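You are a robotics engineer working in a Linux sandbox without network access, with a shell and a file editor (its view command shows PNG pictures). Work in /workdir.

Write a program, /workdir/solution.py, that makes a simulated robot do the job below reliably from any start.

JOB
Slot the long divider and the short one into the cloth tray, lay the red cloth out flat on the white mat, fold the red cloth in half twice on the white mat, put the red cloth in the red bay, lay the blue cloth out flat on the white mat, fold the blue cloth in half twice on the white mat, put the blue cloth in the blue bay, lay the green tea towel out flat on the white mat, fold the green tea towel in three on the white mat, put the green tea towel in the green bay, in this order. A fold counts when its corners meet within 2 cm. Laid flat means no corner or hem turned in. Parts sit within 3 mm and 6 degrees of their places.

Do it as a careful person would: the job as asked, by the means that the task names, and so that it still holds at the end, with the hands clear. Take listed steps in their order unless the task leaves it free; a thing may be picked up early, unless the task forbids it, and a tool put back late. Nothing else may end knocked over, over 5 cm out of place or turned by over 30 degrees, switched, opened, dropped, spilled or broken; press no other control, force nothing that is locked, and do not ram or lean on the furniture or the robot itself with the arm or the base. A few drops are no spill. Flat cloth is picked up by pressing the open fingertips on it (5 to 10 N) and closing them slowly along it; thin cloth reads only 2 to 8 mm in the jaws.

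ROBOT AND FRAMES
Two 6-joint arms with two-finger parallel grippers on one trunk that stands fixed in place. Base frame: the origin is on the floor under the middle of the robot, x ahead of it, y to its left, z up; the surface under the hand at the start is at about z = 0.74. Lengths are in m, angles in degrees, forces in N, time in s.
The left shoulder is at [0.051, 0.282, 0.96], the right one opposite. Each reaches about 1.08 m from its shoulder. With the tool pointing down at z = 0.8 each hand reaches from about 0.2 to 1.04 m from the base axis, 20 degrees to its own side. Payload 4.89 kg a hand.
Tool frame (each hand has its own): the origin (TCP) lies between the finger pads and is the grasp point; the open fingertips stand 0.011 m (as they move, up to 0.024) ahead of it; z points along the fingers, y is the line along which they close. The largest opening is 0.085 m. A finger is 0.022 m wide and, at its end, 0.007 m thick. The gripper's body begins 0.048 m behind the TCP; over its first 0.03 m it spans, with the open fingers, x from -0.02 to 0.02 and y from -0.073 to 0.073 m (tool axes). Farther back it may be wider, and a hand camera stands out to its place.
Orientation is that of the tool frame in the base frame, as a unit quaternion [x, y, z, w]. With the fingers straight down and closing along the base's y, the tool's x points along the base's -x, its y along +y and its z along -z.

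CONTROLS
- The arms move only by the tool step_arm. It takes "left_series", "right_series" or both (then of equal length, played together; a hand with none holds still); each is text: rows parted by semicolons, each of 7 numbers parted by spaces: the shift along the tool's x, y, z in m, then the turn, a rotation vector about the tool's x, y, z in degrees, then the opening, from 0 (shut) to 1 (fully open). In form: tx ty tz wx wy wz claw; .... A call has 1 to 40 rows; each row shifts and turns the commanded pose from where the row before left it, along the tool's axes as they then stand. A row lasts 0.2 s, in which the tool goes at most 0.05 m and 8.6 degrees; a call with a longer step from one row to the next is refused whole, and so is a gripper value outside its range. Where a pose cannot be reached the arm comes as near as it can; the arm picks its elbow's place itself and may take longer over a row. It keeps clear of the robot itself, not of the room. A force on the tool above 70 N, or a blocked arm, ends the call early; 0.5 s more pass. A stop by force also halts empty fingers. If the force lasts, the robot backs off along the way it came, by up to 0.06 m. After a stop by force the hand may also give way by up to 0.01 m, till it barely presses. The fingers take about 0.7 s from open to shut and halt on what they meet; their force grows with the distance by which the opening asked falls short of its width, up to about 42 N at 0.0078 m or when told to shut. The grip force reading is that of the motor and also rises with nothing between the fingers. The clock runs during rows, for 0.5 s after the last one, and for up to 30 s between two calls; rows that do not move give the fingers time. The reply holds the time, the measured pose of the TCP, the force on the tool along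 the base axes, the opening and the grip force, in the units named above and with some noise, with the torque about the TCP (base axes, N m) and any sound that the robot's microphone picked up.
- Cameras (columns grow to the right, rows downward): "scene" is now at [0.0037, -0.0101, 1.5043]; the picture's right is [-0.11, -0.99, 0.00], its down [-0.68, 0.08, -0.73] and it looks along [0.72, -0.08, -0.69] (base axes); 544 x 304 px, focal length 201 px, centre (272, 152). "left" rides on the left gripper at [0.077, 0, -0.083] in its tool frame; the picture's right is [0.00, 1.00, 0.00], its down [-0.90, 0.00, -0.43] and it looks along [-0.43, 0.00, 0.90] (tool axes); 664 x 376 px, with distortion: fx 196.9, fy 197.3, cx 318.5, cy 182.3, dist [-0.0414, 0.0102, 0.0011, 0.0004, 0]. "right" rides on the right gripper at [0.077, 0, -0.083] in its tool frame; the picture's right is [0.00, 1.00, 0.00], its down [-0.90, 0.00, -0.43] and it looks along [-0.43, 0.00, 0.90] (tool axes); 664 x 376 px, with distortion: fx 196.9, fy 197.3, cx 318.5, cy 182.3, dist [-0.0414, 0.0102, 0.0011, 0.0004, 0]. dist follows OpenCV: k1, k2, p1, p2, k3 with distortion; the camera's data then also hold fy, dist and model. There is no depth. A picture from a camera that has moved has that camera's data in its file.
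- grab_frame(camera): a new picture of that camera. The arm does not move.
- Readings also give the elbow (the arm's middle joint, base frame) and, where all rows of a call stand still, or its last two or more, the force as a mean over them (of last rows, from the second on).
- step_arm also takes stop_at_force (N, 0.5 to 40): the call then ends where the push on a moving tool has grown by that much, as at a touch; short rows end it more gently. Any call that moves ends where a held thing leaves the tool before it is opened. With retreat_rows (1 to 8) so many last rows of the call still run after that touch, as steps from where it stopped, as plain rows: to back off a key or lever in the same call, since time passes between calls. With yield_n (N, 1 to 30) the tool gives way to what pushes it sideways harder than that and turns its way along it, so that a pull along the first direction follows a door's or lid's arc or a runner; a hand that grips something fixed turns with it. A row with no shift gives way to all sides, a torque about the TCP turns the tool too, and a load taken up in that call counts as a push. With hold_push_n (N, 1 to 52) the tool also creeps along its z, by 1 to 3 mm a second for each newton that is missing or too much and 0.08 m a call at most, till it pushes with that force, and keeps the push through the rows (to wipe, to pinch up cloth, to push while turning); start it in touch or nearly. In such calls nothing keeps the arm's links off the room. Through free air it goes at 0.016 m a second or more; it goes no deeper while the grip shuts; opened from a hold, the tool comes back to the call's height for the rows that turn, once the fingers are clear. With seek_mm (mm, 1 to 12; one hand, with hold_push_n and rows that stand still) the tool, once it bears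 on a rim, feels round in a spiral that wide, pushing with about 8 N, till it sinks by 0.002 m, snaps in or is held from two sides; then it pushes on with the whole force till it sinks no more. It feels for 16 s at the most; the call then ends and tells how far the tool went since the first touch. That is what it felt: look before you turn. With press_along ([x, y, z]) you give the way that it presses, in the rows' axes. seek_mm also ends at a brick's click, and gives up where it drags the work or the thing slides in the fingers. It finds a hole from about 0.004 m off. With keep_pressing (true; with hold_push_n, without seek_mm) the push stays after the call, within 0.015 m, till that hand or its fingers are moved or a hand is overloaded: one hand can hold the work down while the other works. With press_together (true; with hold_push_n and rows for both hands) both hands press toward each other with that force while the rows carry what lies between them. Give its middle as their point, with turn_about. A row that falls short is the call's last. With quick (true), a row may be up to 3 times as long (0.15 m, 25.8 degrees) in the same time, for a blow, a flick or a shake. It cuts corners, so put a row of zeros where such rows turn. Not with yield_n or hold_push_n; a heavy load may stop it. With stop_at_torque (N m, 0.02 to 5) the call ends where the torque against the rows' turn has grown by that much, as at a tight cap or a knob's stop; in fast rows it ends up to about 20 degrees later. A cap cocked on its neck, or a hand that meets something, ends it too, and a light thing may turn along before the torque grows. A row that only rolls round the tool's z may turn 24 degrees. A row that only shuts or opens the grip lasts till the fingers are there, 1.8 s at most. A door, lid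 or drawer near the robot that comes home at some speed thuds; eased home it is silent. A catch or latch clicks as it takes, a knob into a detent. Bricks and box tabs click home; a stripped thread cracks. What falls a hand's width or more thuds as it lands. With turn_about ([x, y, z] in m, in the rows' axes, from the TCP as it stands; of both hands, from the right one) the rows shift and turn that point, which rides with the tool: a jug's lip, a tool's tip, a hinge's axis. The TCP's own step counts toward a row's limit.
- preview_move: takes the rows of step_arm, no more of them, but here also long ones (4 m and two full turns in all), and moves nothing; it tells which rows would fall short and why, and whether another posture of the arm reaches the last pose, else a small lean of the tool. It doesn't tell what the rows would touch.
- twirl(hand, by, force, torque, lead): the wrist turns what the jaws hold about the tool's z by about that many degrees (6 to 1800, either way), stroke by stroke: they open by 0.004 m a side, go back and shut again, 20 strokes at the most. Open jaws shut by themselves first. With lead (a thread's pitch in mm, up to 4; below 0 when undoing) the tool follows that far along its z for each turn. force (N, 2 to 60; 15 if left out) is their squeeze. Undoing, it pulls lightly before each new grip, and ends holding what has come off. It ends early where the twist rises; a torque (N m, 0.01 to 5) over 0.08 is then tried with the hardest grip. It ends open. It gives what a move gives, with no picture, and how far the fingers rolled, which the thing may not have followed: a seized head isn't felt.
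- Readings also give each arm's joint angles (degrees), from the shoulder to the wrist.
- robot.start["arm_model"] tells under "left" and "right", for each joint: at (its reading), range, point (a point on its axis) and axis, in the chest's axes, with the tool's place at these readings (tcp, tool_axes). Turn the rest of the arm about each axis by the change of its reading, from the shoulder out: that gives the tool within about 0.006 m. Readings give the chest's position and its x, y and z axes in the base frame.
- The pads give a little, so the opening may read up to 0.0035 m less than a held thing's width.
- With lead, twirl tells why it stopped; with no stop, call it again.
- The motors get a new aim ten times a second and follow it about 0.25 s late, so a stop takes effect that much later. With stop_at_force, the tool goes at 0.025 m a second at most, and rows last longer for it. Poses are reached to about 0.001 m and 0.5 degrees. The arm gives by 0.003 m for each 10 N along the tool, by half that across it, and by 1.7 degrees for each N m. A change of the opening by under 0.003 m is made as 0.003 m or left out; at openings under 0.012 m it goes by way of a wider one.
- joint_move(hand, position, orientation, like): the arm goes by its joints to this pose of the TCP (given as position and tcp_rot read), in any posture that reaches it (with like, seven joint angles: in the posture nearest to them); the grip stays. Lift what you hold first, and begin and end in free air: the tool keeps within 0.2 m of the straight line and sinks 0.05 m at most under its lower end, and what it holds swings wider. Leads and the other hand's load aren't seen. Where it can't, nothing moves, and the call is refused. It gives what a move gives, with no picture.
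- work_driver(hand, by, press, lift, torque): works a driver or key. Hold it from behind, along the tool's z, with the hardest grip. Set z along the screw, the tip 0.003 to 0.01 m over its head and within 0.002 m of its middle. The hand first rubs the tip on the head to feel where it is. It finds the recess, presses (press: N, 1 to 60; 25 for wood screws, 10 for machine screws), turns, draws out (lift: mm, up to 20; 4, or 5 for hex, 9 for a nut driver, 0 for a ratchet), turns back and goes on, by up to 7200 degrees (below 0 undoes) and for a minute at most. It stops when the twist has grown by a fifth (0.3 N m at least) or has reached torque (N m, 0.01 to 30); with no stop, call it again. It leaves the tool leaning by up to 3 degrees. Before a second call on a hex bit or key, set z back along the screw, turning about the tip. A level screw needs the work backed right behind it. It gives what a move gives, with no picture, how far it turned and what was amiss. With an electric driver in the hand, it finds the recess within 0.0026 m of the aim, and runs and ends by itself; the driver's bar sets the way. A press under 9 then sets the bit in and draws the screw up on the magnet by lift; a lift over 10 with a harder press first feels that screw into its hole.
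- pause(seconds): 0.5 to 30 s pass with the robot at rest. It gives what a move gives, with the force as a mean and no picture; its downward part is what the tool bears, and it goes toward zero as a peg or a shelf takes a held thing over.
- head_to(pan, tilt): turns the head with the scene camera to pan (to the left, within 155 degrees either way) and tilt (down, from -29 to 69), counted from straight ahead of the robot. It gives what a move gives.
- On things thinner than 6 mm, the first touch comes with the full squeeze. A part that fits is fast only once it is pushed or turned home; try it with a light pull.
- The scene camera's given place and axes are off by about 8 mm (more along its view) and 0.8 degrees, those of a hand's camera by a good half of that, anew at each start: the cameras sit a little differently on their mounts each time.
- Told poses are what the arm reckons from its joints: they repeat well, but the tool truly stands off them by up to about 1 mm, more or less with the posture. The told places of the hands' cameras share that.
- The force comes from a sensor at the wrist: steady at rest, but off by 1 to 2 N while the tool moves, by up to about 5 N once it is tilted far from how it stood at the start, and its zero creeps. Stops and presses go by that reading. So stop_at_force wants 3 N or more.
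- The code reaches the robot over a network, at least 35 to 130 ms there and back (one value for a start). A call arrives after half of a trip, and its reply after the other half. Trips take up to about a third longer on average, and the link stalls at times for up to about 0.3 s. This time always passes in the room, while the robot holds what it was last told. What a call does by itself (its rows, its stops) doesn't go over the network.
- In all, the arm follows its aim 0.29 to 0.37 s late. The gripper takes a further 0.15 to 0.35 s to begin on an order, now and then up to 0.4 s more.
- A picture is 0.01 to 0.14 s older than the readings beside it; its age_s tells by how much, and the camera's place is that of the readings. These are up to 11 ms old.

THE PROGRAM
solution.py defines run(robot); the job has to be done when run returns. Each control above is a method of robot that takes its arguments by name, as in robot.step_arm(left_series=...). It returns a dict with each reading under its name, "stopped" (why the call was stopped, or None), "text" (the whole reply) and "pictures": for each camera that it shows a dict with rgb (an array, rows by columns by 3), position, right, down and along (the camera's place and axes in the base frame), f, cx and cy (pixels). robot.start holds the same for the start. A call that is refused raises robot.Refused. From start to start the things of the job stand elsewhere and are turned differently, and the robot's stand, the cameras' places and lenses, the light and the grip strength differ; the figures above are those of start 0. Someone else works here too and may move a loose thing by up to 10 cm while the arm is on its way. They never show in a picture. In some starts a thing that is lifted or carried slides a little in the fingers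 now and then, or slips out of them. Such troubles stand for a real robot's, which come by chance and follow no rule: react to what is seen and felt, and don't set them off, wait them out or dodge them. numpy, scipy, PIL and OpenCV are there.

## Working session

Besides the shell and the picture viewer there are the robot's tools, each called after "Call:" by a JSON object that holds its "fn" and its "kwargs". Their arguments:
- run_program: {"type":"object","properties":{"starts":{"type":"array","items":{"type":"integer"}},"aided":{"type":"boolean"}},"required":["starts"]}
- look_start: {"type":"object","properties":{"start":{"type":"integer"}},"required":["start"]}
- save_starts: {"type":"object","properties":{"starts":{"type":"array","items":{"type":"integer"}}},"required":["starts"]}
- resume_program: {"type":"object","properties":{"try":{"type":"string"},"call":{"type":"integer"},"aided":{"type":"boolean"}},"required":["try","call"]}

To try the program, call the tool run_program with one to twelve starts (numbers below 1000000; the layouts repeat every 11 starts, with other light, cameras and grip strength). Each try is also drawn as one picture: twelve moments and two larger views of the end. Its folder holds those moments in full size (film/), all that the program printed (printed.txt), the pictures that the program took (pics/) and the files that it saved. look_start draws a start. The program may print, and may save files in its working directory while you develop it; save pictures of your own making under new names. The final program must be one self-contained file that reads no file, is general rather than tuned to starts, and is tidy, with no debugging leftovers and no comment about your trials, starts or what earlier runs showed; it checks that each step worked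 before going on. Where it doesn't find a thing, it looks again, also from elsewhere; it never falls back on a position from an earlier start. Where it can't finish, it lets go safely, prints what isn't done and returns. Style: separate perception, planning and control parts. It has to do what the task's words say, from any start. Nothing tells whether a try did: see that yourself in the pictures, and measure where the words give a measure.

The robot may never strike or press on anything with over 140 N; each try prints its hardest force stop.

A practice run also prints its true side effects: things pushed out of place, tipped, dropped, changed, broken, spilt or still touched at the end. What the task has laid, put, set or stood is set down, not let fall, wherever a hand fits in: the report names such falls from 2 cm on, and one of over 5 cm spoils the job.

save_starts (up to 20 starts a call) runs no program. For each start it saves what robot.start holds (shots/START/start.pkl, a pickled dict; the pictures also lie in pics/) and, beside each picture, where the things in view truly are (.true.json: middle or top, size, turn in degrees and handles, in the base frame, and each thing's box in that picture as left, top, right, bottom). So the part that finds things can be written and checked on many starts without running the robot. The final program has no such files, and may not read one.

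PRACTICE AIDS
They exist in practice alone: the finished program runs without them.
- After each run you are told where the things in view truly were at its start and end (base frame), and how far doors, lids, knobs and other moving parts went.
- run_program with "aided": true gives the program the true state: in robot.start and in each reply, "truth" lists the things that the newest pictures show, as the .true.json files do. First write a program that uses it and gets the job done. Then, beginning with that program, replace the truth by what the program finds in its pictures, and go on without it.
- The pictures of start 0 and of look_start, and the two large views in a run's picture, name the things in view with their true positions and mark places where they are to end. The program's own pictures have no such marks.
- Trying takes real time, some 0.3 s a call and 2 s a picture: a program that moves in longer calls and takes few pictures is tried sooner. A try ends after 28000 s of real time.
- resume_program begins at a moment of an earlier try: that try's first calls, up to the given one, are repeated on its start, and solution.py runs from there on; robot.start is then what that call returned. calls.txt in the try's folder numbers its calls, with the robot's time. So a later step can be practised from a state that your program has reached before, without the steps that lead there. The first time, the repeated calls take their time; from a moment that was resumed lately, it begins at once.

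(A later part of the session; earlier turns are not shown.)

```bash
cd /workdir; cat dev/p2b_cloth.py dev/p2c_bench.py
```

```text
# --- Cloth ---------------------------------------------------------------------------

FREE_ROWS = 195     # a hand's picture shows no part of its own open gripper above this row


def unhidden(picture):
    """Where a hand's picture is not covered by its own black gripper."""
    bright = cv2.GaussianBlur(picture.rgb.max(axis=2), (0, 0), 1.0)
    tinted = np.maximum.reduce([colour_score(picture.rgb, c) for c in ("red", "green", "blue")]) > 1
    hidden = (bright < 110) & ~tinted
    hidden[:FREE_ROWS] = False
    hidden = cv2.morphologyEx(hidden.astype(np.uint8), cv2.MORPH_OPEN, np.ones((5, 5), np.uint8))
    return cv2.dilate(hidden, np.ones((7, 7), np.uint8)) == 0


def colour_map(pictures, colour, grid, z):
    """The colour's score on a level plane: the least of the pictures that show a place, 0 where none does."""
    points = grid.points(z)
    scores = [np.where(p.sample(unhidden(p), points) > 0.99, p.sample(colour_score(p.rgb, colour), points), np.inf)
              for p in pictures]
    score = np.min(scores, axis=0)
    return np.where(np.isfinite(score), score, 0.0), np.isfinite(score)


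@dataclass
class Edge:
    """A straight stretch of an outline, by its first and last index."""
    first: int
    last: int
    middle: np.ndarray
    along: np.ndarray


@dataclass
class Corner:
    """Where two edges of an outline meet; arms holds the points along which it runs on smoothly, behind and ahead."""
    at: np.ndarray
    inward: np.ndarray
    angle: float
    bluntness: float
    arms: tuple

    @property
    def likeness(self):
        """From 0 to 1, how much it looks like one of the cloth's own corners lying open."""
        shorter = min(length(arm[-1] - self.at) for arm in self.arms)
        return float(np.exp(-((self.angle - 90) / 24) ** 2) * np.interp(self.bluntness, [0.004, 0.016], [1, 0.2])
                     * np.interp(shorter, [0.025, 0.08], [0.5, 1]))


class Outline:
    """The outline of a cloth seen from above, as points 1 mm apart that run anticlockwise."""

    def __init__(self, mask, grid, whole):
        self.mask, self.grid, self.whole = mask, grid, whole
        contour = max(cv2.findContours(mask.astype(np.uint8), cv2.RETR_EXTERNAL, cv2.CHAIN_APPROX_NONE)[0], key=len)
        points = ndimage.gaussian_filter1d(grid.to_world(contour[:, 0]), 1.5, axis=0, mode="wrap")
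        if cv2.contourArea(points.astype(np.float32), oriented=True) < 0:
            points = points[::-1]
        points = np.vstack([points, points[:1]])
        run = np.r_[0, np.cumsum(np.linalg.norm(np.diff(points, axis=0), axis=1))]
        marks = np.arange(0, run[-1], 0.001)
        self.points = np.stack([np.interp(marks, run, points[:, k]) for k in (0, 1)], -1)
        self.area = float(mask.sum()) * grid.cell ** 2
        self.centre = grid.to_world(np.argwhere(mask).mean(axis=0)[::-1])

    def stretch(self, first, last):
        """The points from one index to another, going round."""
        count = len(self.points)
        return self.points[np.arange(first, first + (last - first) % count + 1) % count]

    def covers(self, xy):
        px = np.clip(np.round(self.grid.to_pixels(xy)).astype(int), 0, self.grid.count - 1)
        return self.mask[px[..., 1], px[..., 0]]

    def edges(self):
        knots = cv2.approxPolyDP((self.points * 1000).astype(np.float32), 4.0, True)[:, 0] / 1000
        knots = sorted(int(np.argmin(np.linalg.norm(self.points - k, axis=1))) for k in knots)
        found = []
        for first, last in zip(knots, np.roll(knots, -1)):
            part = self.stretch(first, last)
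            if len(part) >= 24:
                part = part[len(part) // 8:-len(part) // 8]
                along = np.linalg.svd(part - part.mean(axis=0), full_matrices=False)[2][0]
                found.append(Edge(first, int(last), part.mean(axis=0), along * np.sign(along @ (part[-1] - part[0]))))
        return found

    def corners(self):
        edges, count = self.edges(), len(self.points)

        def joint(k):
            a, b = edges[k % len(edges)], edges[(k + 1) % len(edges)]
            return wrap(bearing(b.along) - bearing(a.along)), (b.first - a.last) % count

        def smooth(k):
            return abs(joint(k)[0]) < 24 and joint(k)[1] < 24

        found = []
        for k, (a, b) in enumerate(zip(edges, edges[1:] + edges[:1])):
            bend, gap = joint(k)
            if not 45 < bend < 160 or gap > 60:
                continue
            back = next((n for n in range(len(edges)) if not smooth(k - 1 - n)), 0)
            on = next((n for n in range(len(edges)) if not smooth(k + 1 + n)), 0)
            apex = a.middle + a.along * ((b.middle - a.middle) @ left_of(b.along)) / (a.along @ left_of(b.along))
            miss = np.linalg.norm(self.points - apex, axis=1).min()
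            arms = (self.stretch(edges[(k - back) % len(edges)].first, a.last)[::-1],
                    self.stretch(b.first, edges[(k + 1 + on) % len(edges)].last))
            inward = unit(b.along - a.along)
            found.append(Corner(apex + inward * max(0.0, miss - 0.004), inward, 180 - bend, float(miss), arms))
        return found

    def quad(self):
        """The four corners, anticlockwise, of the straight-sided shape that fits the outline best."""
        corners = cv2.boxPoints(cv2.minAreaRect(self.points.astype(np.float32) * 1000)).astype(float) / 1000
        if cv2.contourArea(corners.astype(np.float32), oriented=True) < 0:
            corners = corners[::-1]
        for _ in range(2):
            along = unit(np.roll(corners, -1, axis=0) - corners)
            nearest = np.argmin([abs((self.points - c) @ left_of(u)) for c, u in zip(corners, along)], axis=0)
            lines = []
            for k in range(4):
                part = self.points[nearest == k]
                part = part[len(part) // 10:] if len(part) > 10 else corners[[k, (k + 1) % 4]]
                fit = cv2.fitLine((part * 1000).astype(np.float32), cv2.DIST_HUBER, 0, 0.01, 0.01)[:, 0].astype(float)
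                lines.append((fit[2:] / 1000, fit[:2] if abs(fit[:2] @ along[k]) > 0.9 else along[k]))
            corners = np.array([p + u * ((q - p) @ left_of(v)) / (u @ left_of(v))
                                for (p, u), (q, v) in zip(lines[-1:] + lines[:-1], lines)])
        return corners

    def ends(self):
        """The two points that lie farthest apart."""
        hull = cv2.convexHull(self.points.astype(np.float32))[:, 0].astype(float)
        apart = np.linalg.norm(hull[:, None] - hull[None], axis=2)
        return hull[list(np.unravel_index(apart.argmax(), apart.shape))]


def find_outline(pictures, colour, near, z, shun=None):
    """The largest patch of this colour around a place, leaving out the places that shun tells; None if there is none."""
    grid = Grid(near, 0.3, 0.001)
    score, seen = colour_map(pictures, colour, grid, z)
    mask = score > 1
    if shun is not None:
        mask &= ~shun(grid.points(z))
    mask = cv2.morphologyEx(mask.astype(np.uint8), cv2.MORPH_CLOSE, np.ones((3, 3), np.uint8))
    labels, count = ndimage.label(ndimage.binary_fill_holes(mask))
    if count == 0:
        return None
    index = np.arange(1, count + 1)
    areas = ndimage.sum(mask, labels, index) * grid.cell ** 2
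    away = np.linalg.norm(np.array(ndimage.center_of_mass(labels > 0, labels, index)) - grid.count / 2, axis=1) * grid.cell
    best = int(np.argmax(areas * np.exp(-(away / 0.2) ** 2)))
    if areas[best] < 0.003:
        return None
    mask = labels == best + 1
    seen[[0, -1]] = seen[:, [0, -1]] = False
    rim = cv2.dilate(mask.astype(np.uint8), np.ones((5, 5), np.uint8)) > 0
    return Outline(mask, grid, whole=(rim & ~mask & ~seen).sum() < 25)


# --- Bench ---------------------------------------------------------------------------

TABLE_Z, MAT_THICKNESS, MAT_SIZE = 0.74, 0.002, (0.29, 0.38)
WALL_FROM_MAT = 0.555       # the side wall stands this far to the right of the mat's middle


@dataclass
class Bench:
    """Where the fixed things of the job lie."""
    mat: np.ndarray
    yaw: float
    mat_size: np.ndarray
    mat_z: float
    edge_x: float

    def local(self, xy):
        """Places as ahead of and to the left of the mat's middle."""
        return (np.asarray(xy, float)[..., :2] - self.mat) @ turn(UP, self.yaw)[:2, :2]

    def on_mat(self, xy, margin=0.0):
        return (abs(self.local(xy)) < self.mat_size / 2 + margin).all(axis=-1)

    def height_at(self, xy):
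        return self.mat_z - (0.0 if self.on_mat(xy, 0.02) else MAT_THICKNESS)

    def corners(self):
        """The mat's corners, anticlockwise."""
        return self.mat + (self.mat_size / 2 * [[1, 1], [-1, 1], [-1, -1], [1, -1]]) @ turn(UP, self.yaw)[:2, :2].T


def whiteness(picture):
    """From 0 to 1, how far a pixel is the mat's white rather than the table's buff or anything dark."""
    r, _, b = np.moveaxis(cv2.GaussianBlur(picture.rgb, (0, 0), 1.5), -1, 0)
    bright, coolness = np.clip((np.minimum(r, b) - 110) / 40, 0, 1), b / (r + 1)
    buff = np.percentile(coolness[bright > 0.5], 20)
    return np.clip((coolness / buff - 1.03) / 0.06, 0, 1) * bright


def find_mat(pictures):
    """The bench as far as pictures from high above tell it, or None if they show no mat."""
    grid, best = Grid((0.75, 0.0), 0.9, 0.005), (0.0, None, None)
    points = grid.points(TABLE_Z)
    weights = [(p.sample(unhidden(p), points) > 0.99) / np.linalg.norm(points - p.pose.p, axis=2) ** 4 for p in pictures]
    seen = (sum(weights) > 0).astype(np.float32)
    white = (sum(w * p.sample(whiteness(p), points) for w, p in zip(weights, pictures)) / (sum(weights) + 1e-9))
    cells = Grid((0.0025, 0.0025), 0.3025, grid.cell).points(0.0)

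    def mean_over(shape):
        kernel = (shape / shape.sum()).astype(np.float32)
        return cv2.filter2D(white.astype(np.float32), -1, kernel) / np.maximum(cv2.filter2D(seen, -1, kernel), 0.6)

    for yaw in np.arange(-20, 21, 2.0):
        shape = Bench(np.zeros(2), yaw, np.array(MAT_SIZE), TABLE_Z, 0.0)
        inner = shape.on_mat(cells)
        score = mean_over(inner) - 0.8 * mean_over(shape.on_mat(cells, 0.03) & ~inner)
        if score.max() > best[0]:
            best = (score.max(), grid.to_world(cv2.minMaxLoc(score)[3]), yaw)
    score, mat, yaw = best
    return Bench(mat, yaw, np.array(MAT_SIZE), TABLE_Z + MAT_THICKNESS, mat[0] - 0.168) if score > 0.4 else None


def peak_near(profile, index):
    """The place of a peak between the samples of a profile."""
    a, b, c = profile[index - 1:index + 2]
    return index + float(np.clip(0.5 * (a - c) / min(a - 2 * b + c, -1e-9), -1, 1))


def mat_edge_pixels(picture, bench, search):
    """(pixel, number of the side) for places where this picture shows the mat's edge, within search of where it is due."""
    found, corners = [], bench.corners()
    free = unhidden(picture)
    across = np.arange(-search - 0.008, search + 0.008, 0.0005)
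    for k in range(4):
        a, b = corners[k], corners[(k + 1) % 4]
        along, out = unit(b - a), -left_of(unit(b - a))
        for run in np.arange(0.02, length(b - a) - 0.019, 0.015):
            xy = a + (run + np.linspace(-0.007, 0.007, 9))[:, None, None] * along + across[None, :, None] * out
            points = np.dstack([xy, np.full(xy.shape[:2], bench.mat_z)])
            if length(points[4, 0] - picture.pose.p) > 0.55:
                continue
            strip = picture.sample(picture.rgb, points).mean(axis=0)
            seen = picture.sample(free, points).min(axis=0) > 0.99
            fall = -ndimage.gaussian_filter1d(np.log(strip[:, 2] + 1), 3.0, order=1)
            inner, outer = np.roll(strip, 13, axis=0), np.roll(strip, -13, axis=0)
            cooling = inner[:, 2] / (inner[:, 0] + 1) - outer[:, 2] / (outer[:, 0] + 1)
            fits = ((cooling > 0.04) & (cooling < 0.25) & (outer.min(axis=1) > 0.62 * inner.min(axis=1))
                    & (inner.min(axis=1) > 110) & np.roll(seen, 13) & np.roll(seen, -13))
            fits[:15] = fits[-15:] = False
            index = int(np.argmax(fall * fits))
            if fits[index] and fall[index] > 0.004 and fall[index] >= fall[index - 1:index + 2].max():
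                place = a + run * along + np.interp(peak_near(fall, index), np.arange(len(across)), across) * out
                found.append((picture.project(at_height(place, bench.mat_z)), k))
    return found


def small_pose(numbers):
    return Pose(np.array(numbers[:3]), Rotation.from_rotvec(numbers[3:6], degrees=True).as_matrix())


def calibrate(views, bench):
    """Fits the mounts of the hands' cameras and the mat's place to pictures of its edges.

    views holds a list of pictures for each hand. Returns the mounts, the bench and the mean misfit of the edges.
    """
    def unpack(x):
        mounts = {side: small_pose(x[6 * k:6 * k + 6]) for k, side in enumerate(SIDES)}
        return mounts, Bench(x[12:14], x[14], x[15:17], x[17], x[12] - 0.168)

    def misfits(x, sightings):
        mounts, bench = unpack(x)
        corners = bench.corners()
        outward = np.array([-left_of(unit(corners[(k + 1) % 4] - corners[k])) for k in range(4)])
        misses = []
        for side, told, rays, edge in sightings:
            pose = told @ mounts[side]
            rays = rays @ pose.R.T
            facing = ((pose.p[:2] - corners[edge]) * outward[edge]).sum(axis=1) > 0
            hits = pose.p + rays * ((bench.mat_z - 0.6 * MAT_THICKNESS * facing - pose.p[2]) / rays[:, 2])[:, None]
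            misses.append(((hits[:, :2] - corners[edge]) * outward[edge]).sum(axis=1))
        return np.concatenate(misses)

    x = start = np.r_[np.zeros(12), bench.mat, bench.yaw, bench.mat_size, bench.mat_z]
    spread = np.r_[([0.006] * 3 + [0.6] * 3) * 2, 0.03, 0.03, 3, 0.005, 0.005, 0.001]
    for search in (0.035, 0.008, 0.004):
        mounts, bench = unpack(x)
        sightings = []
        for side, picture in ((side, picture) for side in views for picture in views[side]):
            picture.pose = picture.told @ mounts[side]
            found = mat_edge_pixels(picture, bench, search)
            if found:
                pixels, edge = (np.array(column) for column in zip(*found))
                sightings.append((side, picture.told, picture.rays(pixels) @ picture.pose.R, edge))
        if sum(len(sighting[3]) for sighting in sightings) < 120:
            return mounts, bench, np.inf
        x = optimize.least_squares(lambda x: np.r_[misfits(x, sightings) / (search / 6), (x - start) / spread], x,
                                   x_scale=spread, loss="soft_l1").x
    return *unpack(x), float(np.median(abs(misfits(x, sightings))))
```

```bash
cd /workdir; cat dev/p3_plan.py dev/p3b_cloth.py
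```

```text
# ======================================================================================
# Planning
# ======================================================================================

def tilted(yaw, tilt):
    """The tool turned by yaw about the vertical, then with its fingers swung by the level vector tilt (degrees)."""
    return Rotation.from_rotvec([tilt[1], -tilt[0], 0], degrees=True).as_matrix() @ tool_down(yaw)


def yaw_and_tilt(R):
    tilt = unit(R[:2, 2]) * np.degrees(np.arccos(np.clip(-R[2, 2], -1, 1)))
    return bearing(-(Rotation.from_rotvec([-tilt[1], tilt[0], 0], degrees=True).as_matrix() @ R)[:, 0]), tilt


class Reach:
    """Finds poses and ways that the arms can take without meeting each other or the side wall."""

    def __init__(self, arms):
        self.arms = arms
        self.wall_y = -np.inf

    def outward(self, side, p):
        """The bearing of the arm's plane when its hand is over this place."""
        arm = self.arms[side]
        out = (np.asarray(p) - arm.base[:len(p)])[:2]
        return bearing(out) - np.degrees(np.arcsin(np.clip(arm.offset / length(out), -1, 1)))

    def wall_gap(self, posture):
        return float((posture.balls[5:, 1] - posture.radii[5:]).min() - self.wall_y)

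    def fits(self, side, pose, slack=0.006):
        posture = self.arms[side].posture(pose)
        return (posture.slack >= slack and posture.wrist_bend >= 22 and abs(posture.wrist_roll) <= 169
                and self.wall_gap(posture) >= 0.004)

    def lean(self, side, pose, slack=0.012):
        """The pose leant by the least that lets the arm take it, or None."""
        yaw, tilt = yaw_and_tilt(pose.R)
        far = 72 * unit((pose.p - self.arms[side].base)[:2])
        for _ in range(50):
            pose = Pose(pose.p, tilted(yaw, tilt))
            if self.fits(side, pose, slack):
                return pose
            posture = self.arms[side].posture(pose)
            tilt = tilt + 2.0 * (unit(far - tilt) if posture.slack < slack or posture.wrist_bend < 22 else np.array([0, -1]))
            if length(tilt) > 80:
                break
        return None

    def apart(self, poses):
        return gap_between(*(self.arms[s].posture(poses[s]) for s in SIDES))

    def blend(self, side, a, b, share):
        """A pose between two others that keeps the wrist inside its range of roll."""
        (yaw_a, tilt_a), (yaw_b, tilt_b) = yaw_and_tilt(a.R), yaw_and_tilt(b.R)
        out_a, out_b = self.outward(side, a.p), self.outward(side, b.p)
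        yaw_a, yaw_b = out_a + wrap(yaw_a - out_a), out_b + wrap(yaw_b - out_b)
        return Pose(a.p + share * (b.p - a.p), tilted(yaw_a + share * (yaw_b - yaw_a), tilt_a + share * (tilt_b - tilt_a)))

    def way(self, start, goal, clearance=0.0):
        """Way points for the hands in goal from the poses in start, leant where they must be; None if there is no way."""
        count = 1
        for side in goal:
            samples = [self.blend(side, start[side], goal[side], k / 4) for k in range(5)]
            swing = sum(a.angle_to(b) for a, b in zip(samples, samples[1:]))
            count = max(count, int(np.ceil(max(swing / 24, length(goal[side].p - start[side].p) / 0.09))))
        clearance = min(clearance, self.apart(start) - 0.004, self.apart({**start, **goal}) - 0.004)
        points = []
        for k in range(1, count):
            poses = {s: self.lean(s, self.blend(s, start[s], goal[s], k / count), 0.006) for s in goal}
            if None in poses.values() or self.apart({**start, **poses}) < clearance:
                return None
            points.append(poses)
        return points + [dict(goal)]

    def turns(self, start, goal, clearance):
        """A way for both hands together, else for one after the other."""
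        points = self.way(start, goal, clearance)
        for first, second in itertools.permutations(goal, 2):
            if points is None:
                half = {**start, first: goal[first]}
                if self.apart(half) >= clearance:
                    parts = self.way(start, {first: goal[first]}, clearance), self.way(half, {second: goal[second]}, clearance)
                    points = None if None in parts else parts[0] + parts[1]
        return points

    def drawn_back(self, poses, distance):
        """The poses lifted and drawn towards their own shoulders."""
        back = {}
        for side, pose in poses.items():
            home = self.arms[side].base[:2] * [1, 1.3] + [0.25, 0]
            xy = pose.p[:2] + min(distance, length(home - pose.p[:2]) - 0.15) * unit(home - pose.p[:2])
            back[side] = self.lean(side, Pose(at_height(xy, max(pose.p[2], 0.92)), pose.R)) or pose
        return back

    def route(self, start, goal, clearance=0.015):
        """A way from start to goal: straight if that is free, else by way of places nearer the shoulders."""
        points = self.turns(start, goal, clearance)
        for distance in (0.12, 0.25):
            if points is None:
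                stops = [start, self.drawn_back(start, distance), self.drawn_back({**start, **goal}, distance), {**start, **goal}]
                parts = [self.turns(a, b, clearance) for a, b in zip(stops, stops[1:])]
                points = None if None in parts else sum(parts, [])
        return points


# --- Spreading -----------------------------------------------------------------------

LAYER = 0.001                           # the thickness of one layer of cloth
HEM_INSET, SIDE_INSET = 0.021, 0.015    # a corner is pinched this far from the hem that is lifted and from the other one


@dataclass
class Cloth:
    name: str
    colour: str
    long: float
    short: float

    @property
    def diagonal(self):
        return float(np.hypot(self.long, self.short))


@dataclass
class Hold:
    """Two places by which to lift a cloth, so that it hangs by drop and can be drawn down towards outward."""
    kind: str
    places: tuple
    outward: np.ndarray
    drop: float
    promise: float = 1.0
    layers: int = 1
    claw: float = 0.4

    @property
    def ridge(self):
        return self.outward if self.kind == "one" else left_of(self.outward)


def hem_holds(outline, cloth):
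    """Holds by a corner and a place along one of its hems; a whole hem with both its corners promises most."""
    corners, holds = outline.corners(), []
    for corner, way in itertools.product(corners, (0, 1)):
        arm, hand = corner.arms[way], 2 * way - 1
        reach = np.linalg.norm(arm - corner.at, axis=1)
        other = min(corners, key=lambda c: length(c.at - arm[-1]))
        if length(other.at - arm[-1]) > 0.04 or other is corner:
            other = None
        span = length(other.at - corner.at) if other else reach[-1]
        hem, drop = min((cloth.long, cloth.short), (cloth.short, cloth.long), key=lambda size: abs(size[0] - span))
        first = unit(arm[min(30, len(arm) - 1)] - corner.at)
        place = corner.at + SIDE_INSET * first + HEM_INSET * hand * left_of(first)
        if other and min(corner.likeness, other.likeness) > 0.25 and -0.03 < span - hem < 0.015 and way == 1:
            last = unit(arm[-min(30, len(arm))] - other.at)
            places = (place, other.at + SIDE_INSET * last - HEM_INSET * left_of(last))
            sides = [length(c.arms[k][-1] - c.at) for c, k in ((corner, 0), (other, 1))]
            promise = 1.2 + 2 * corner.likeness * other.likeness * np.interp(hem - span, [0.008, 0.03], [1, 0.5])
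            holds.append(Hold("hem", places, -left_of(unit(other.at - corner.at)), drop - HEM_INSET, promise + min(sides)))
        far = min(reach[-1] - 0.012, max(0.72 * reach[-1], 0.13), 0.75 * cloth.long)
        if far > 0.075 and reach[-1] < cloth.long + 0.025:
            k = int(np.argmin(abs(reach - far)))
            normal = hand * left_of(unit(arm[min(k + 10, len(arm) - 1)] - arm[max(k - 10, 0)]))
            places = (place, arm[k] + HEM_INSET * normal)
            promise = corner.likeness * np.interp(far, [0.07, 0.10, 0.15], [0.2, 0.7, 1.0])
            holds.append(Hold("part", places, -hand * left_of(unit(places[1] - place)), cloth.long - HEM_INSET, promise))
    return holds


def inside_end(outline, end):
    """A place to pinch just inside a pointed end of the outline."""
    cells = outline.grid.to_world(np.argwhere(outline.mask)[:, ::-1])
    return end + 0.026 * unit(cells[np.linalg.norm(cells - end, axis=1) < 0.04].mean(axis=0) - end)


def end_holds(outline, cloth):
    """Holds by the two ends, which pull a heap out into a triangle with long hems."""
    places = tuple(inside_end(outline, end) for end in outline.ends())
    normal = left_of(unit(places[1] - places[0]))
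    promise = np.interp(length(places[1] - places[0]) / cloth.diagonal, [0.4, 0.6], [0.1, 0.4])
    drop = cloth.long * cloth.short / cloth.diagonal
    return [Hold("ends", places, sign * normal, drop, promise) for sign in (1, -1)]


def single_holds(outline, cloth, promise):
    """Holds with one hand by a corner or an end; the cloth then hangs out to its opposite corner."""
    holds = []
    for corner in outline.corners():
        holds.append(Hold("one", (corner.at + 0.026 * corner.inward,), -corner.inward, cloth.diagonal - 0.03,
                          promise * (0.4 + 0.6 * corner.likeness)))
    for end in outline.ends():
        place = inside_end(outline, end)
        holds.append(Hold("one", (place,), unit(end - place), cloth.diagonal - 0.03, 0.5 * promise))
    return holds


def finger_reach(claw):
    """How far the fingertips stand ahead of the TCP at this opening."""
    return np.sqrt(0.057 ** 2 - (claw * MAX_OPENING / 2 - 0.006) ** 2) - 0.0325


def touch_height(R, claw=0.4):
    """How high the TCP stands over a surface when the fingertips touch it."""
    return finger_reach(claw) * abs(R[2, 2]) + 0.009 * abs(R[2, 0]) + 0.006 * abs(R[2, 1])


def nearest_leg(points, place):
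    """The index of the point that comes next for something at this place on the way through the points."""
    misses = [length(place - a) + length(b - place) - length(b - a) for a, b in zip(points, points[1:])]
    return int(np.argmin(misses)) + 1 if misses and min(misses) < 0.01 else 0


class Rig:
    """The hands that hold a cloth, moved as one: by their middle, the fingertips' height and how far they have turned."""

    def __init__(self, reach, spots):
        self.reach, self.spots = reach, spots
        self.middle = np.mean([pose.p[:2] for pose in spots.values()], axis=0)
        self.span = 2 * length(next(iter(spots.values())).p[:2] - self.middle)

    def poses(self, middle, z, spin):
        """The hands' poses, or None if the arms cannot take them."""
        poses = {}
        for side, spot in self.spots.items():
            xy = middle + (turn(UP, spin)[:2, :2] @ unit(spot.p[:2] - self.middle)) * self.span / 2
            pose = Pose(at_height(xy, z), turn(UP, spin) @ spot.R)
            for _ in range(2):
                pose = pose and self.reach.lean(side, Pose(at_height(xy, z + touch_height(pose.R)), pose.R), 0.008)
            if pose is None:
                return None
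            poses[side] = pose
        return poses if len(poses) == 1 or self.reach.apart(poses) > 0.006 else None

    def path(self, steps):
        """The poses for a list of (middle, z, spin), or None if one cannot be taken or a wrist would overturn."""
        path, last = [], None
        for step in steps:
            poses = self.poses(*step)
            if poses is None:
                return None
            rolls = np.array([self.reach.arms[s].posture(p).wrist_roll for s, p in poses.items()])
            if last is not None and abs(rolls - last).max() > 120:
                return None
            path.append(poses)
            last = rolls
        return path


@dataclass
class Move:
    """A planned lift and lay: the pinch poses, the steps up to where the cloth hangs and the steps down from there."""
    hold: Hold
    spots: dict
    rise: list
    fall: list
    cost: float


class ClothPlanner:
    """Chooses how the hands pinch a hold and along which way they lay the cloth down on the mat."""

    def __init__(self, reach, bench):
        self.reach, self.bench = reach, bench

    def pinch_poses(self, side, place, hold):
        """(cost, pose, posture) for pinching up the ridge of a hold at one of its places, the best first."""
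        found, z = [], self.bench.height_at(place) + LAYER * (hold.layers - 1)
        skews = (0,) if hold.kind in ("crease", "edge") else (0, 12, -12, 24, -24)
        for skew, flip in itertools.product(skews, (0, 180)):
            for pitch in (0, 10, -10, 20, -20, 30, -30, 40, -40):
                R = tool_down(bearing(hold.ridge) + skew + flip, pitch)
                pose = Pose(at_height(place, z + touch_height(R, hold.claw)), R)
                if self.reach.fits(side, pose) and self.reach.fits(side, pose.backed(0.05)):
                    posture = self.reach.arms[side].posture(pose)
                    found.append(((skew / 25) ** 2 + (pitch / 35) ** 2 + (posture.wrist_roll / 400) ** 2, pose, posture))
        return sorted(found, key=lambda option: option[0])

    def pinch_choices(self, hold, sides):
        """(cost, poses, wrist rolls) for the given hands at the places of a hold, the best first."""
        places = dict(zip(sides, hold.places))
        options = [self.pinch_poses(side, place, hold)[:36] for side, place in places.items()]
        choices = []
        for both in itertools.product(*options):
            if len(both) == 1 or gap_between(both[0][2], both[1][2]) > 0.012:
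                choices.append((sum(o[0] for o in both), dict(zip(places, (o[1] for o in both))),
                                np.array([o[2].wrist_roll for o in both])))
        return sorted(choices, key=lambda choice: choice[0])

    def lays(self, hold):
        """(cost, bearing of the draw, middle of the laid cloth) for the ways to lay a hold down."""
        bench = self.bench
        width = length(hold.places[-1] - hold.places[0]) + 2 * SIDE_INSET
        if hold.kind == "one":
            draws = {90: 0, -90: 0, 60: 0.3, -60: 0.3, 120: 0.3, -120: 0.3, 0: 0.8}
        elif hold.kind in ("crease", "edge"):
            draws = {0: 0, 180: 0.1, 90: 0, -90: 0}
        elif hold.kind == "hem":
            draws = {0: 0, 180: 0.5, 90: 0.6, -90: 0.6, 30: 2, -30: 2, 150: 2, -150: 2, 60: 2.2, -60: 2.2}
        else:
            draws = {0: 0, 180: 0.2, 90: 0.3, -90: 0.3, 30: 0.3, -30: 0.3, 150: 0.4, -150: 0.4, 60: 0.4, -60: 0.4}
        for draw, cost in draws.items():
            sideways = abs(np.sin(np.radians(draw)))
            extent = sideways * (hold.drop + HEM_INSET) + np.sqrt(1 - sideways ** 2) * max(width, 0.2)
            room = max(0.0, (bench.mat_size[1] - extent) / 2 - 0.008)
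            best = np.clip(-0.02 - bench.mat[1], -room, room)
            for shift, extra in ((best, 0), (np.clip(best + 0.04, -room, room + 0.04), 0.3), (max(best - 0.04, -room), 0.3)):
                yield cost + extra, bench.yaw + draw, bench.mat + shift * heading(bench.yaw + 90)[:2]

    def steps(self, hold, rig, body, draw, centre):
        """The steps of the rig: up over the cloth's body and round, then down while drawing the cloth over the mat."""
        z, hang = self.bench.mat_z, hold.drop - 0.01
        spin, ahead = wrap(draw - bearing(hold.outward)), heading(draw)[:2]
        end = centre + ahead * (hold.drop / 2 - 0.022)
        start = end - ahead * (hang + (0.085 if hold.kind != "one" else 0.0))
        top = z + hang + 0.03
        over = np.array([np.clip(body[0], self.bench.edge_x + 0.08, self.bench.mat[0]), body[1]])
        over = (over + rig.middle) / 2 if over[0] < rig.middle[0] else over
        hanging = np.array([np.clip(start[0], self.bench.edge_x + 0.07, self.bench.mat[0]), start[1]])
        rise = [(rig.middle + (over - rig.middle) * k ** 2, z + (top - z) * k, 0.0) for k in (0.15, 0.4, 0.7, 1.0)]
        count = max(2, int(abs(spin) / 20) + 1, int(length(hanging - over) / 0.08) + 1)
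        rise += [(over + (hanging - over) * k / count, top, spin * k / count) for k in range(1, count + 1)]
        off_edge = start[0] < self.bench.edge_x - 0.02
        knee = start + ahead * (0.11 if hold.kind != "one" else 0.03)
        fall = [(start, top, spin), (start, z + hang + (-0.03 if off_edge else 0.012), spin)]
        fall += [(knee + (end - knee) * k, z + (hang - 0.028) * (1 - k) + 0.009 * k, spin) for k in np.linspace(0, 1, 4)]
        return rise, fall

    def strain(self, points):
        """How hard it will be to put a hand on each of two points."""
        return min(max(length(p - self.reach.arms[s].base[:2]) for s, p in zip(sides, points)) for sides in (SIDES, SIDES[::-1]))

    def plan(self, hold, body, cloth):
        """The cheapest Move for this hold, or None."""
        best = None
        for sides in itertools.permutations(SIDES, len(hold.places)):
            choices = self.pinch_choices(hold, sides)
            for lay_cost, draw, centre in sorted(self.lays(hold), key=lambda lay: lay[0]):
                spin = wrap(draw - bearing(hold.outward))
                cost = lay_cost + (spin / 130) ** 2
                if hold.kind == "part":
                    aside = turn(UP, spin)[:2, :2] @ unit(hold.places[0] - hold.places[1]) * 0.07
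                    cost += 12 * max(0.0, self.strain([centre + aside + k * heading(draw)[:2] for k in (-0.11, 0.11)]) - 0.92)
                usable = [c for c in choices if abs(c[2] + spin).max() < 165][:2]
                for pinch_cost, spots, _ in usable if abs(spin) < 150 or len(sides) == 1 else ():
                    if best and cost + pinch_cost >= best.cost:
                        break
                    rig = Rig(self.reach, spots)
                    rise, fall = self.steps(hold, rig, body, draw, centre)
                    path = rig.path(fall[::-1]) and rig.path(rise + fall)
                    rig.span = cloth.diagonal - 0.05 if hold.kind == "ends" else rig.span
                    if path and (hold.kind != "ends" or rig.path(rise[-1:] + fall)):
                        leaning = sum(yaw_and_tilt(pose.R)[1] @ heading(draw)[:2] for pose in path[-1].values())
                        total = cost + pinch_cost + (min(leaning, 0) / 50) ** 2
                        if best is None or total < best.cost:
                            best = Move(hold, spots, rise, fall, total)
                        break
        return best
```

```bash
cd /workdir; cat dev/p4_ctl.py dev/p4b_mover.py dev/p5_cloth.py
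```

```text
# ======================================================================================
# Control
# ======================================================================================

ROW_SHIFT, ROW_TURN, ROW_TIME, MAX_ROWS = 0.048, 8.4, 0.2, 40


class Hands:
    """The two arms: turns poses into rows, plays them and keeps the newest readings."""

    def __init__(self, robot):
        self.robot = robot
        self.state = dict(robot.start)
        self.claw = {s: min(1.0, self.opening(s) / MAX_OPENING) for s in SIDES}
        self.mount = {s: None for s in SIDES}

    def pose(self, side):
        return Pose(np.array(self.state[side + "_position"], float),
                    Rotation.from_quat(self.state[side + "_tcp_rot"]).as_matrix())

    def poses(self):
        return {side: self.pose(side) for side in SIDES}

    def opening(self, side):
        return float(self.state[side + "_opening"])

    def force(self, side):
        return np.array(self.state[side + "_force"], float)

    def call(self, control, **arguments):
        try:
            reply = getattr(self.robot, control)(**arguments)
        except self.robot.Refused as refusal:
            raise Setback(f"the robot refused a move: {refusal}") from None
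        self.state.update(reply)
        return reply

    def look(self, camera):
        return Picture(self.call("grab_frame", camera=camera)["pictures"][camera], self.mount.get(camera))

    def wait(self, seconds):
        self.call("pause", seconds=seconds)

    def play(self, tracks, **options):
        """Plays, for each hand, a list of (pose, claw) with one entry a row; returns why it stopped, or None."""
        rows = {}
        for side, track in tracks.items():
            here, rows[side] = self.pose(side), []
            for pose, claw in track:
                step = here.inverse() @ pose
                spin = Rotation.from_matrix(step.R).as_rotvec(degrees=True)
                rows[side].append(" ".join(f"{v:.5f}" for v in (*step.p, *spin, np.clip(claw, 0, 1))))
                here = pose
        count = len(next(iter(rows.values())))
        for first in range(0, count, MAX_ROWS):
            series = {side + "_series": "; ".join(r[first:first + MAX_ROWS]) for side, r in rows.items()}
            reply = self.call("step_arm", **series, **options)
            for side, track in tracks.items():
                self.claw[side] = track[min(first + MAX_ROWS, count) - 1][1]
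            if reply["stopped"]:
                return reply["stopped"]
        return None

    def move(self, *legs, **options):
        """Moves through legs; each is a dict of a pose and a claw ("left", "left_claw", ...), "speed" or "rows"."""
        sides = [s for s in SIDES if any(s in leg or s + "_claw" in leg for leg in legs)]
        here = {s: (self.pose(s), self.claw[s]) for s in sides}
        tracks = {s: [] for s in sides}
        stride = 2.9 if options.get("quick") else 1.0
        for leg in legs:
            goal = {s: (leg.get(s, here[s][0]), leg.get(s + "_claw", here[s][1])) for s in sides}
            shift = min(ROW_SHIFT * stride, leg.get("speed", 1.0) * ROW_TIME)
            count = max(leg.get("rows", 1), *(int(np.ceil(max(
                length(goal[s][0].p - here[s][0].p) / shift,
                here[s][0].angle_to(goal[s][0]) / (ROW_TURN * stride)))) for s in sides))
            for s in sides:
                (a, claw_a), (b, claw_b) = here[s], goal[s]
                tracks[s] += [(a.towards(b, k / count), claw_a + (claw_b - claw_a) * k / count)
                              for k in range(1, count + 1)]
            here = goal
        return self.play(tracks, **options)

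    def nudge(self, steps, **options):
        """Plays, for each hand, rows of (shift in the base frame, claw), counted from the commanded pose."""
        tracks = {}
        for side, rows in steps.items():
            shifts = np.cumsum([shift for shift, _ in rows], axis=0)
            tracks[side] = [(self.pose(side).shifted(shift), claw) for shift, (_, claw) in zip(shifts, rows)]
        return self.play(tracks, **options)


class Mover:
    """Planned motion of the hands through free air."""

    def __init__(self, hands, reach):
        self.hands, self.reach = hands, reach

    def legs(self, goal, start=None, **extra):
        points = self.reach.route(start or self.hands.poses(), goal)
        if points is None:
            raise Setback("there is no free way for the hands")
        return [dict(point, **extra) for point in points]

    def go(self, goal, **extra):
        stopped = self.hands.move(*self.legs(goal, **extra))
        if stopped:
            raise Setback(f"a move was cut short: {stopped}")

    def rest_pose(self, side):
        y = 0.36 if side == "left" else max(-0.36, self.reach.wall_y + 0.22)
        return Pose(np.array([0.48, y, 1.02]), tool_down(0))

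    def rest(self, *sides):
        self.go({side: self.rest_pose(side) for side in sides})


def mat_views(hands, mover, bench):
    """Pictures of the mat from several sides and heights, for each hand."""
    reach, views = mover.reach, {side: [] for side in SIDES}
    mover.rest("left")
    for side in SIDES[::-1]:
        base = reach.arms[side].base[:2]
        out = unit(bench.mat - base)
        radius = min(length(bench.mat - base) - 0.02, 0.82)
        for yaw, height, tilt, back in ((-115, 0.30, 0, 0), (-45, 0.13, 0, 0), (20, 0.26, 28, 0.1), (115, 0.2, 0, 0)):
            place = at_height(base + (radius - back) * out, bench.mat_z + height)
            pose = reach.lean(side, Pose(place, tilted(reach.outward(side, place) + yaw, tilt * out)))
            if pose:
                mover.go({side: pose}, **{side + "_claw": 1.0})
                views[side].append(hands.look(side))
        mover.rest(side)
    return views


def survey(hands, mover):
    """Finds the mat from high above, then calibrates the hands' cameras on it; returns the Bench."""
    for aside in (None, 0.0, -0.12, 0.12):
        if aside is not None:
            mover.go({side: Pose(np.array([0.55, aside + y, 1.1]), tool_down(0)) for side, y in zip(SIDES, (0.15, -0.2))})
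        bench = find_mat([hands.look(side) for side in SIDES])
        if bench is None:
            continue
        mover.reach.wall_y = bench.mat[1] - WALL_FROM_MAT
        mounts, bench, misfit = calibrate(mat_views(hands, mover, bench), bench)
        if misfit < 0.001:
            hands.mount = mounts
            mover.reach.wall_y = bench.mat[1] - WALL_FROM_MAT
            return bench
    raise Setback("the white mat was not found")

ARM_STIFFNESS = 3300.0      # N for each m that the tool is pressed down


class ClothHandler:
    """Looks at cloths, pinches them up and lays them out."""

    def __init__(self, hands, mover, bench):
        self.hands, self.mover, self.bench = hands, mover, bench
        self.reach = mover.reach
        self.planner = ClothPlanner(self.reach, bench)
        self.chance = np.random.default_rng(0)
        self.pictures = []

    def view(self, cloth, at, height=0.29):
        """The cloth's outline as both hands see it from over this place."""
        goal = {}
        for side, aside in zip(SIDES, (0.135, -0.135)):
            for pull in (0.0, 0.06, 0.12, 0.2):
                place = at + [0, aside] + pull * unit(self.reach.arms[side].base[:2] - at)
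                goal[side] = self.reach.lean(side, Pose(at_height(place, self.bench.mat_z + height), tool_down(0)))
                if goal[side] and length(yaw_and_tilt(goal[side].R)[1]) < 25:
                    break
        self.mover.go({s: pose or self.mover.rest_pose(s) for s, pose in goal.items()}, left_claw=1, right_claw=1)
        self.pictures = [self.hands.look(side) for side in SIDES]
        return find_outline(self.pictures, cloth.colour, at, self.bench.mat_z + 0.003,
                            lambda points: self.bench.local(points)[..., 1] < -0.215)

    def touch(self, spots, press, claw):
        """Brings the fingertips down on their spots till they press with about this force."""
        hands, still = self.hands, np.zeros(3)
        above = {s: self.reach.lean(s, pose.backed(0.05).raised(0.04), 0.004) or pose.backed(0.05) for s, pose in spots.items()}
        if len(spots) == 1:
            self.mover.rest(SIDES["left" in spots])
        hands.move(*self.mover.legs(above, **{s + "_claw": claw for s in spots}), {s: p.backed(0.05) for s, p in spots.items()},
                   dict({s: p.raised(0.015) for s, p in spots.items()}, speed=0.12), dict(rows=4))
        zero = {s: hands.force(s)[2] for s in spots}
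        sink = {s: spots[s].p - hands.pose(s).p - 0.0002 * UP for s in spots}
        for _ in range(4):
            hands.nudge({s: [(0.7 * sink[s], claw), (0.3 * sink[s], claw)] + [(still, claw)] * 3 for s in spots})
            push = {s: hands.force(s)[2] - zero[s] for s in spots}
            sink = {s: -0.0013 * UP * (push[s] < 1.0) for s in spots}
            if min(push.values()) >= 1.0:
                break
        return {s: [((push[s] - press) / ARM_STIFFNESS * UP, claw), (still, claw)] for s in spots}

    def pinch(self, spots, press, claw, slide=np.zeros(3)):
        """Presses the fingertips on the cloth and shuts them while the hand slides; True if each hand holds cloth."""
        rows, count = self.touch(spots, press, claw), int(round(claw / 0.08))
        for s, pose in spots.items():
            sway = 0.0006 * unit(pose.R[:, 0] * [1, 1, 0])
            rise = np.diff(finger_reach(np.linspace(claw, 0, count + 1))) * abs(pose.R[2, 2])
            rows[s] += [(rise[k - 1] * UP + sway * (-1) ** k + slide / count, claw * (1 - k / count)) for k in range(1, count + 1)]
            rows[s] += [(sway * (-1) ** k, 0.0) for k in range(3)]
        self.hands.nudge(rows)
        return self.holding(spots)

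    def holding(self, sides):
        return all(self.hands.opening(side) > 0.0006 for side in sides)

    def let_go(self, sides):
        away = {s: self.hands.pose(s).backed(0.06) for s in sides}
        self.hands.move({s + "_claw": 0.6 for s in sides}, dict(rows=1), away)

    def follow(self, path, speed):
        """Takes the hands along a path; goes on with one hand if the other loses its hold. False if both have."""
        hands = self.hands
        for _ in range(3):
            stopped = hands.move(*[dict(poses, speed=speed) for poses in path])
            if not any(self.holding([side]) for side in path[0]):
                return False
            if not stopped:
                break
            side = next(iter(path[0]))
            path = path[nearest_leg([poses[side].p for poses in path], hands.pose(side).p):]
        return True

    def lift_and_lay(self, move, cloth, press=6.0):
        hands, rig, hold = self.hands, Rig(self.reach, move.spots), move.hold
        slide = at_height(-hold.outward * hold.claw * MAX_OPENING / 2 * (hold.kind == "edge"), 0.0)
        if not self.pinch(move.spots, press, hold.claw, slide) or not self.follow(rig.path(move.rise), 0.18):
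            return self.let_go(move.spots)
        self.note("lifted")
        if hold.kind == "ends" and rig.span < cloth.diagonal - 0.05 and self.holding(move.spots):
            rig.span = cloth.diagonal - 0.05
            taut = hands.move(dict(rig.poses(*move.rise[-1]), speed=0.02), stop_at_force=3)
            rig.span = length(hands.pose("left").p - hands.pose("right").p) - (0.004 if taut else 0.0)
        self.follow(rig.path(move.fall), 0.15)
        self.note("laid")
        self.release(move)

    def release(self, move):
        self.let_go(move.spots)

    def note(self, tag):
        pass

    def choose(self, outline, cloth, tried):
        """The most promising Move for a cloth that lies like this."""
        off_mat = not self.bench.on_mat(outline.centre)
        holds = hem_holds(outline, cloth) + single_holds(outline, cloth, 0.6 if off_mat else 0.2)
        holds += [] if off_mat else end_holds(outline, cloth)
        others = [colour_map(self.pictures, c, outline.grid, self.bench.mat_z)[0] > 1
                  for c in ("red", "green", "blue") if c != cloth.colour]
        room = ndimage.distance_transform_edt(~np.any(others, axis=0)) * outline.grid.cell
        for hold in holds:
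            px = np.clip(outline.grid.to_pixels(np.array(hold.places)).astype(int), 0, outline.grid.count - 1)
            hold.promise *= np.interp(room[px[:, 1], px[:, 0]].min(), [0.03, 0.06], [0.05, 1.0])
            hold.promise *= 0.75 ** tried[-3:].count(hold.kind) * self.chance.uniform(0.9, 1.1)
        best, worth = None, 0.0
        for hold in sorted(holds, key=lambda h: -h.promise):
            if hold.promise <= worth:
                break
            move = self.planner.plan(hold, outline.centre, cloth)
            if move and hold.promise * np.exp(-0.2 * move.cost) > worth:
                best, worth = move, hold.promise * np.exp(-0.2 * move.cost)
        if best is None:
            raise Setback(f"no hold on the {cloth.name} is within reach")
        return best
```

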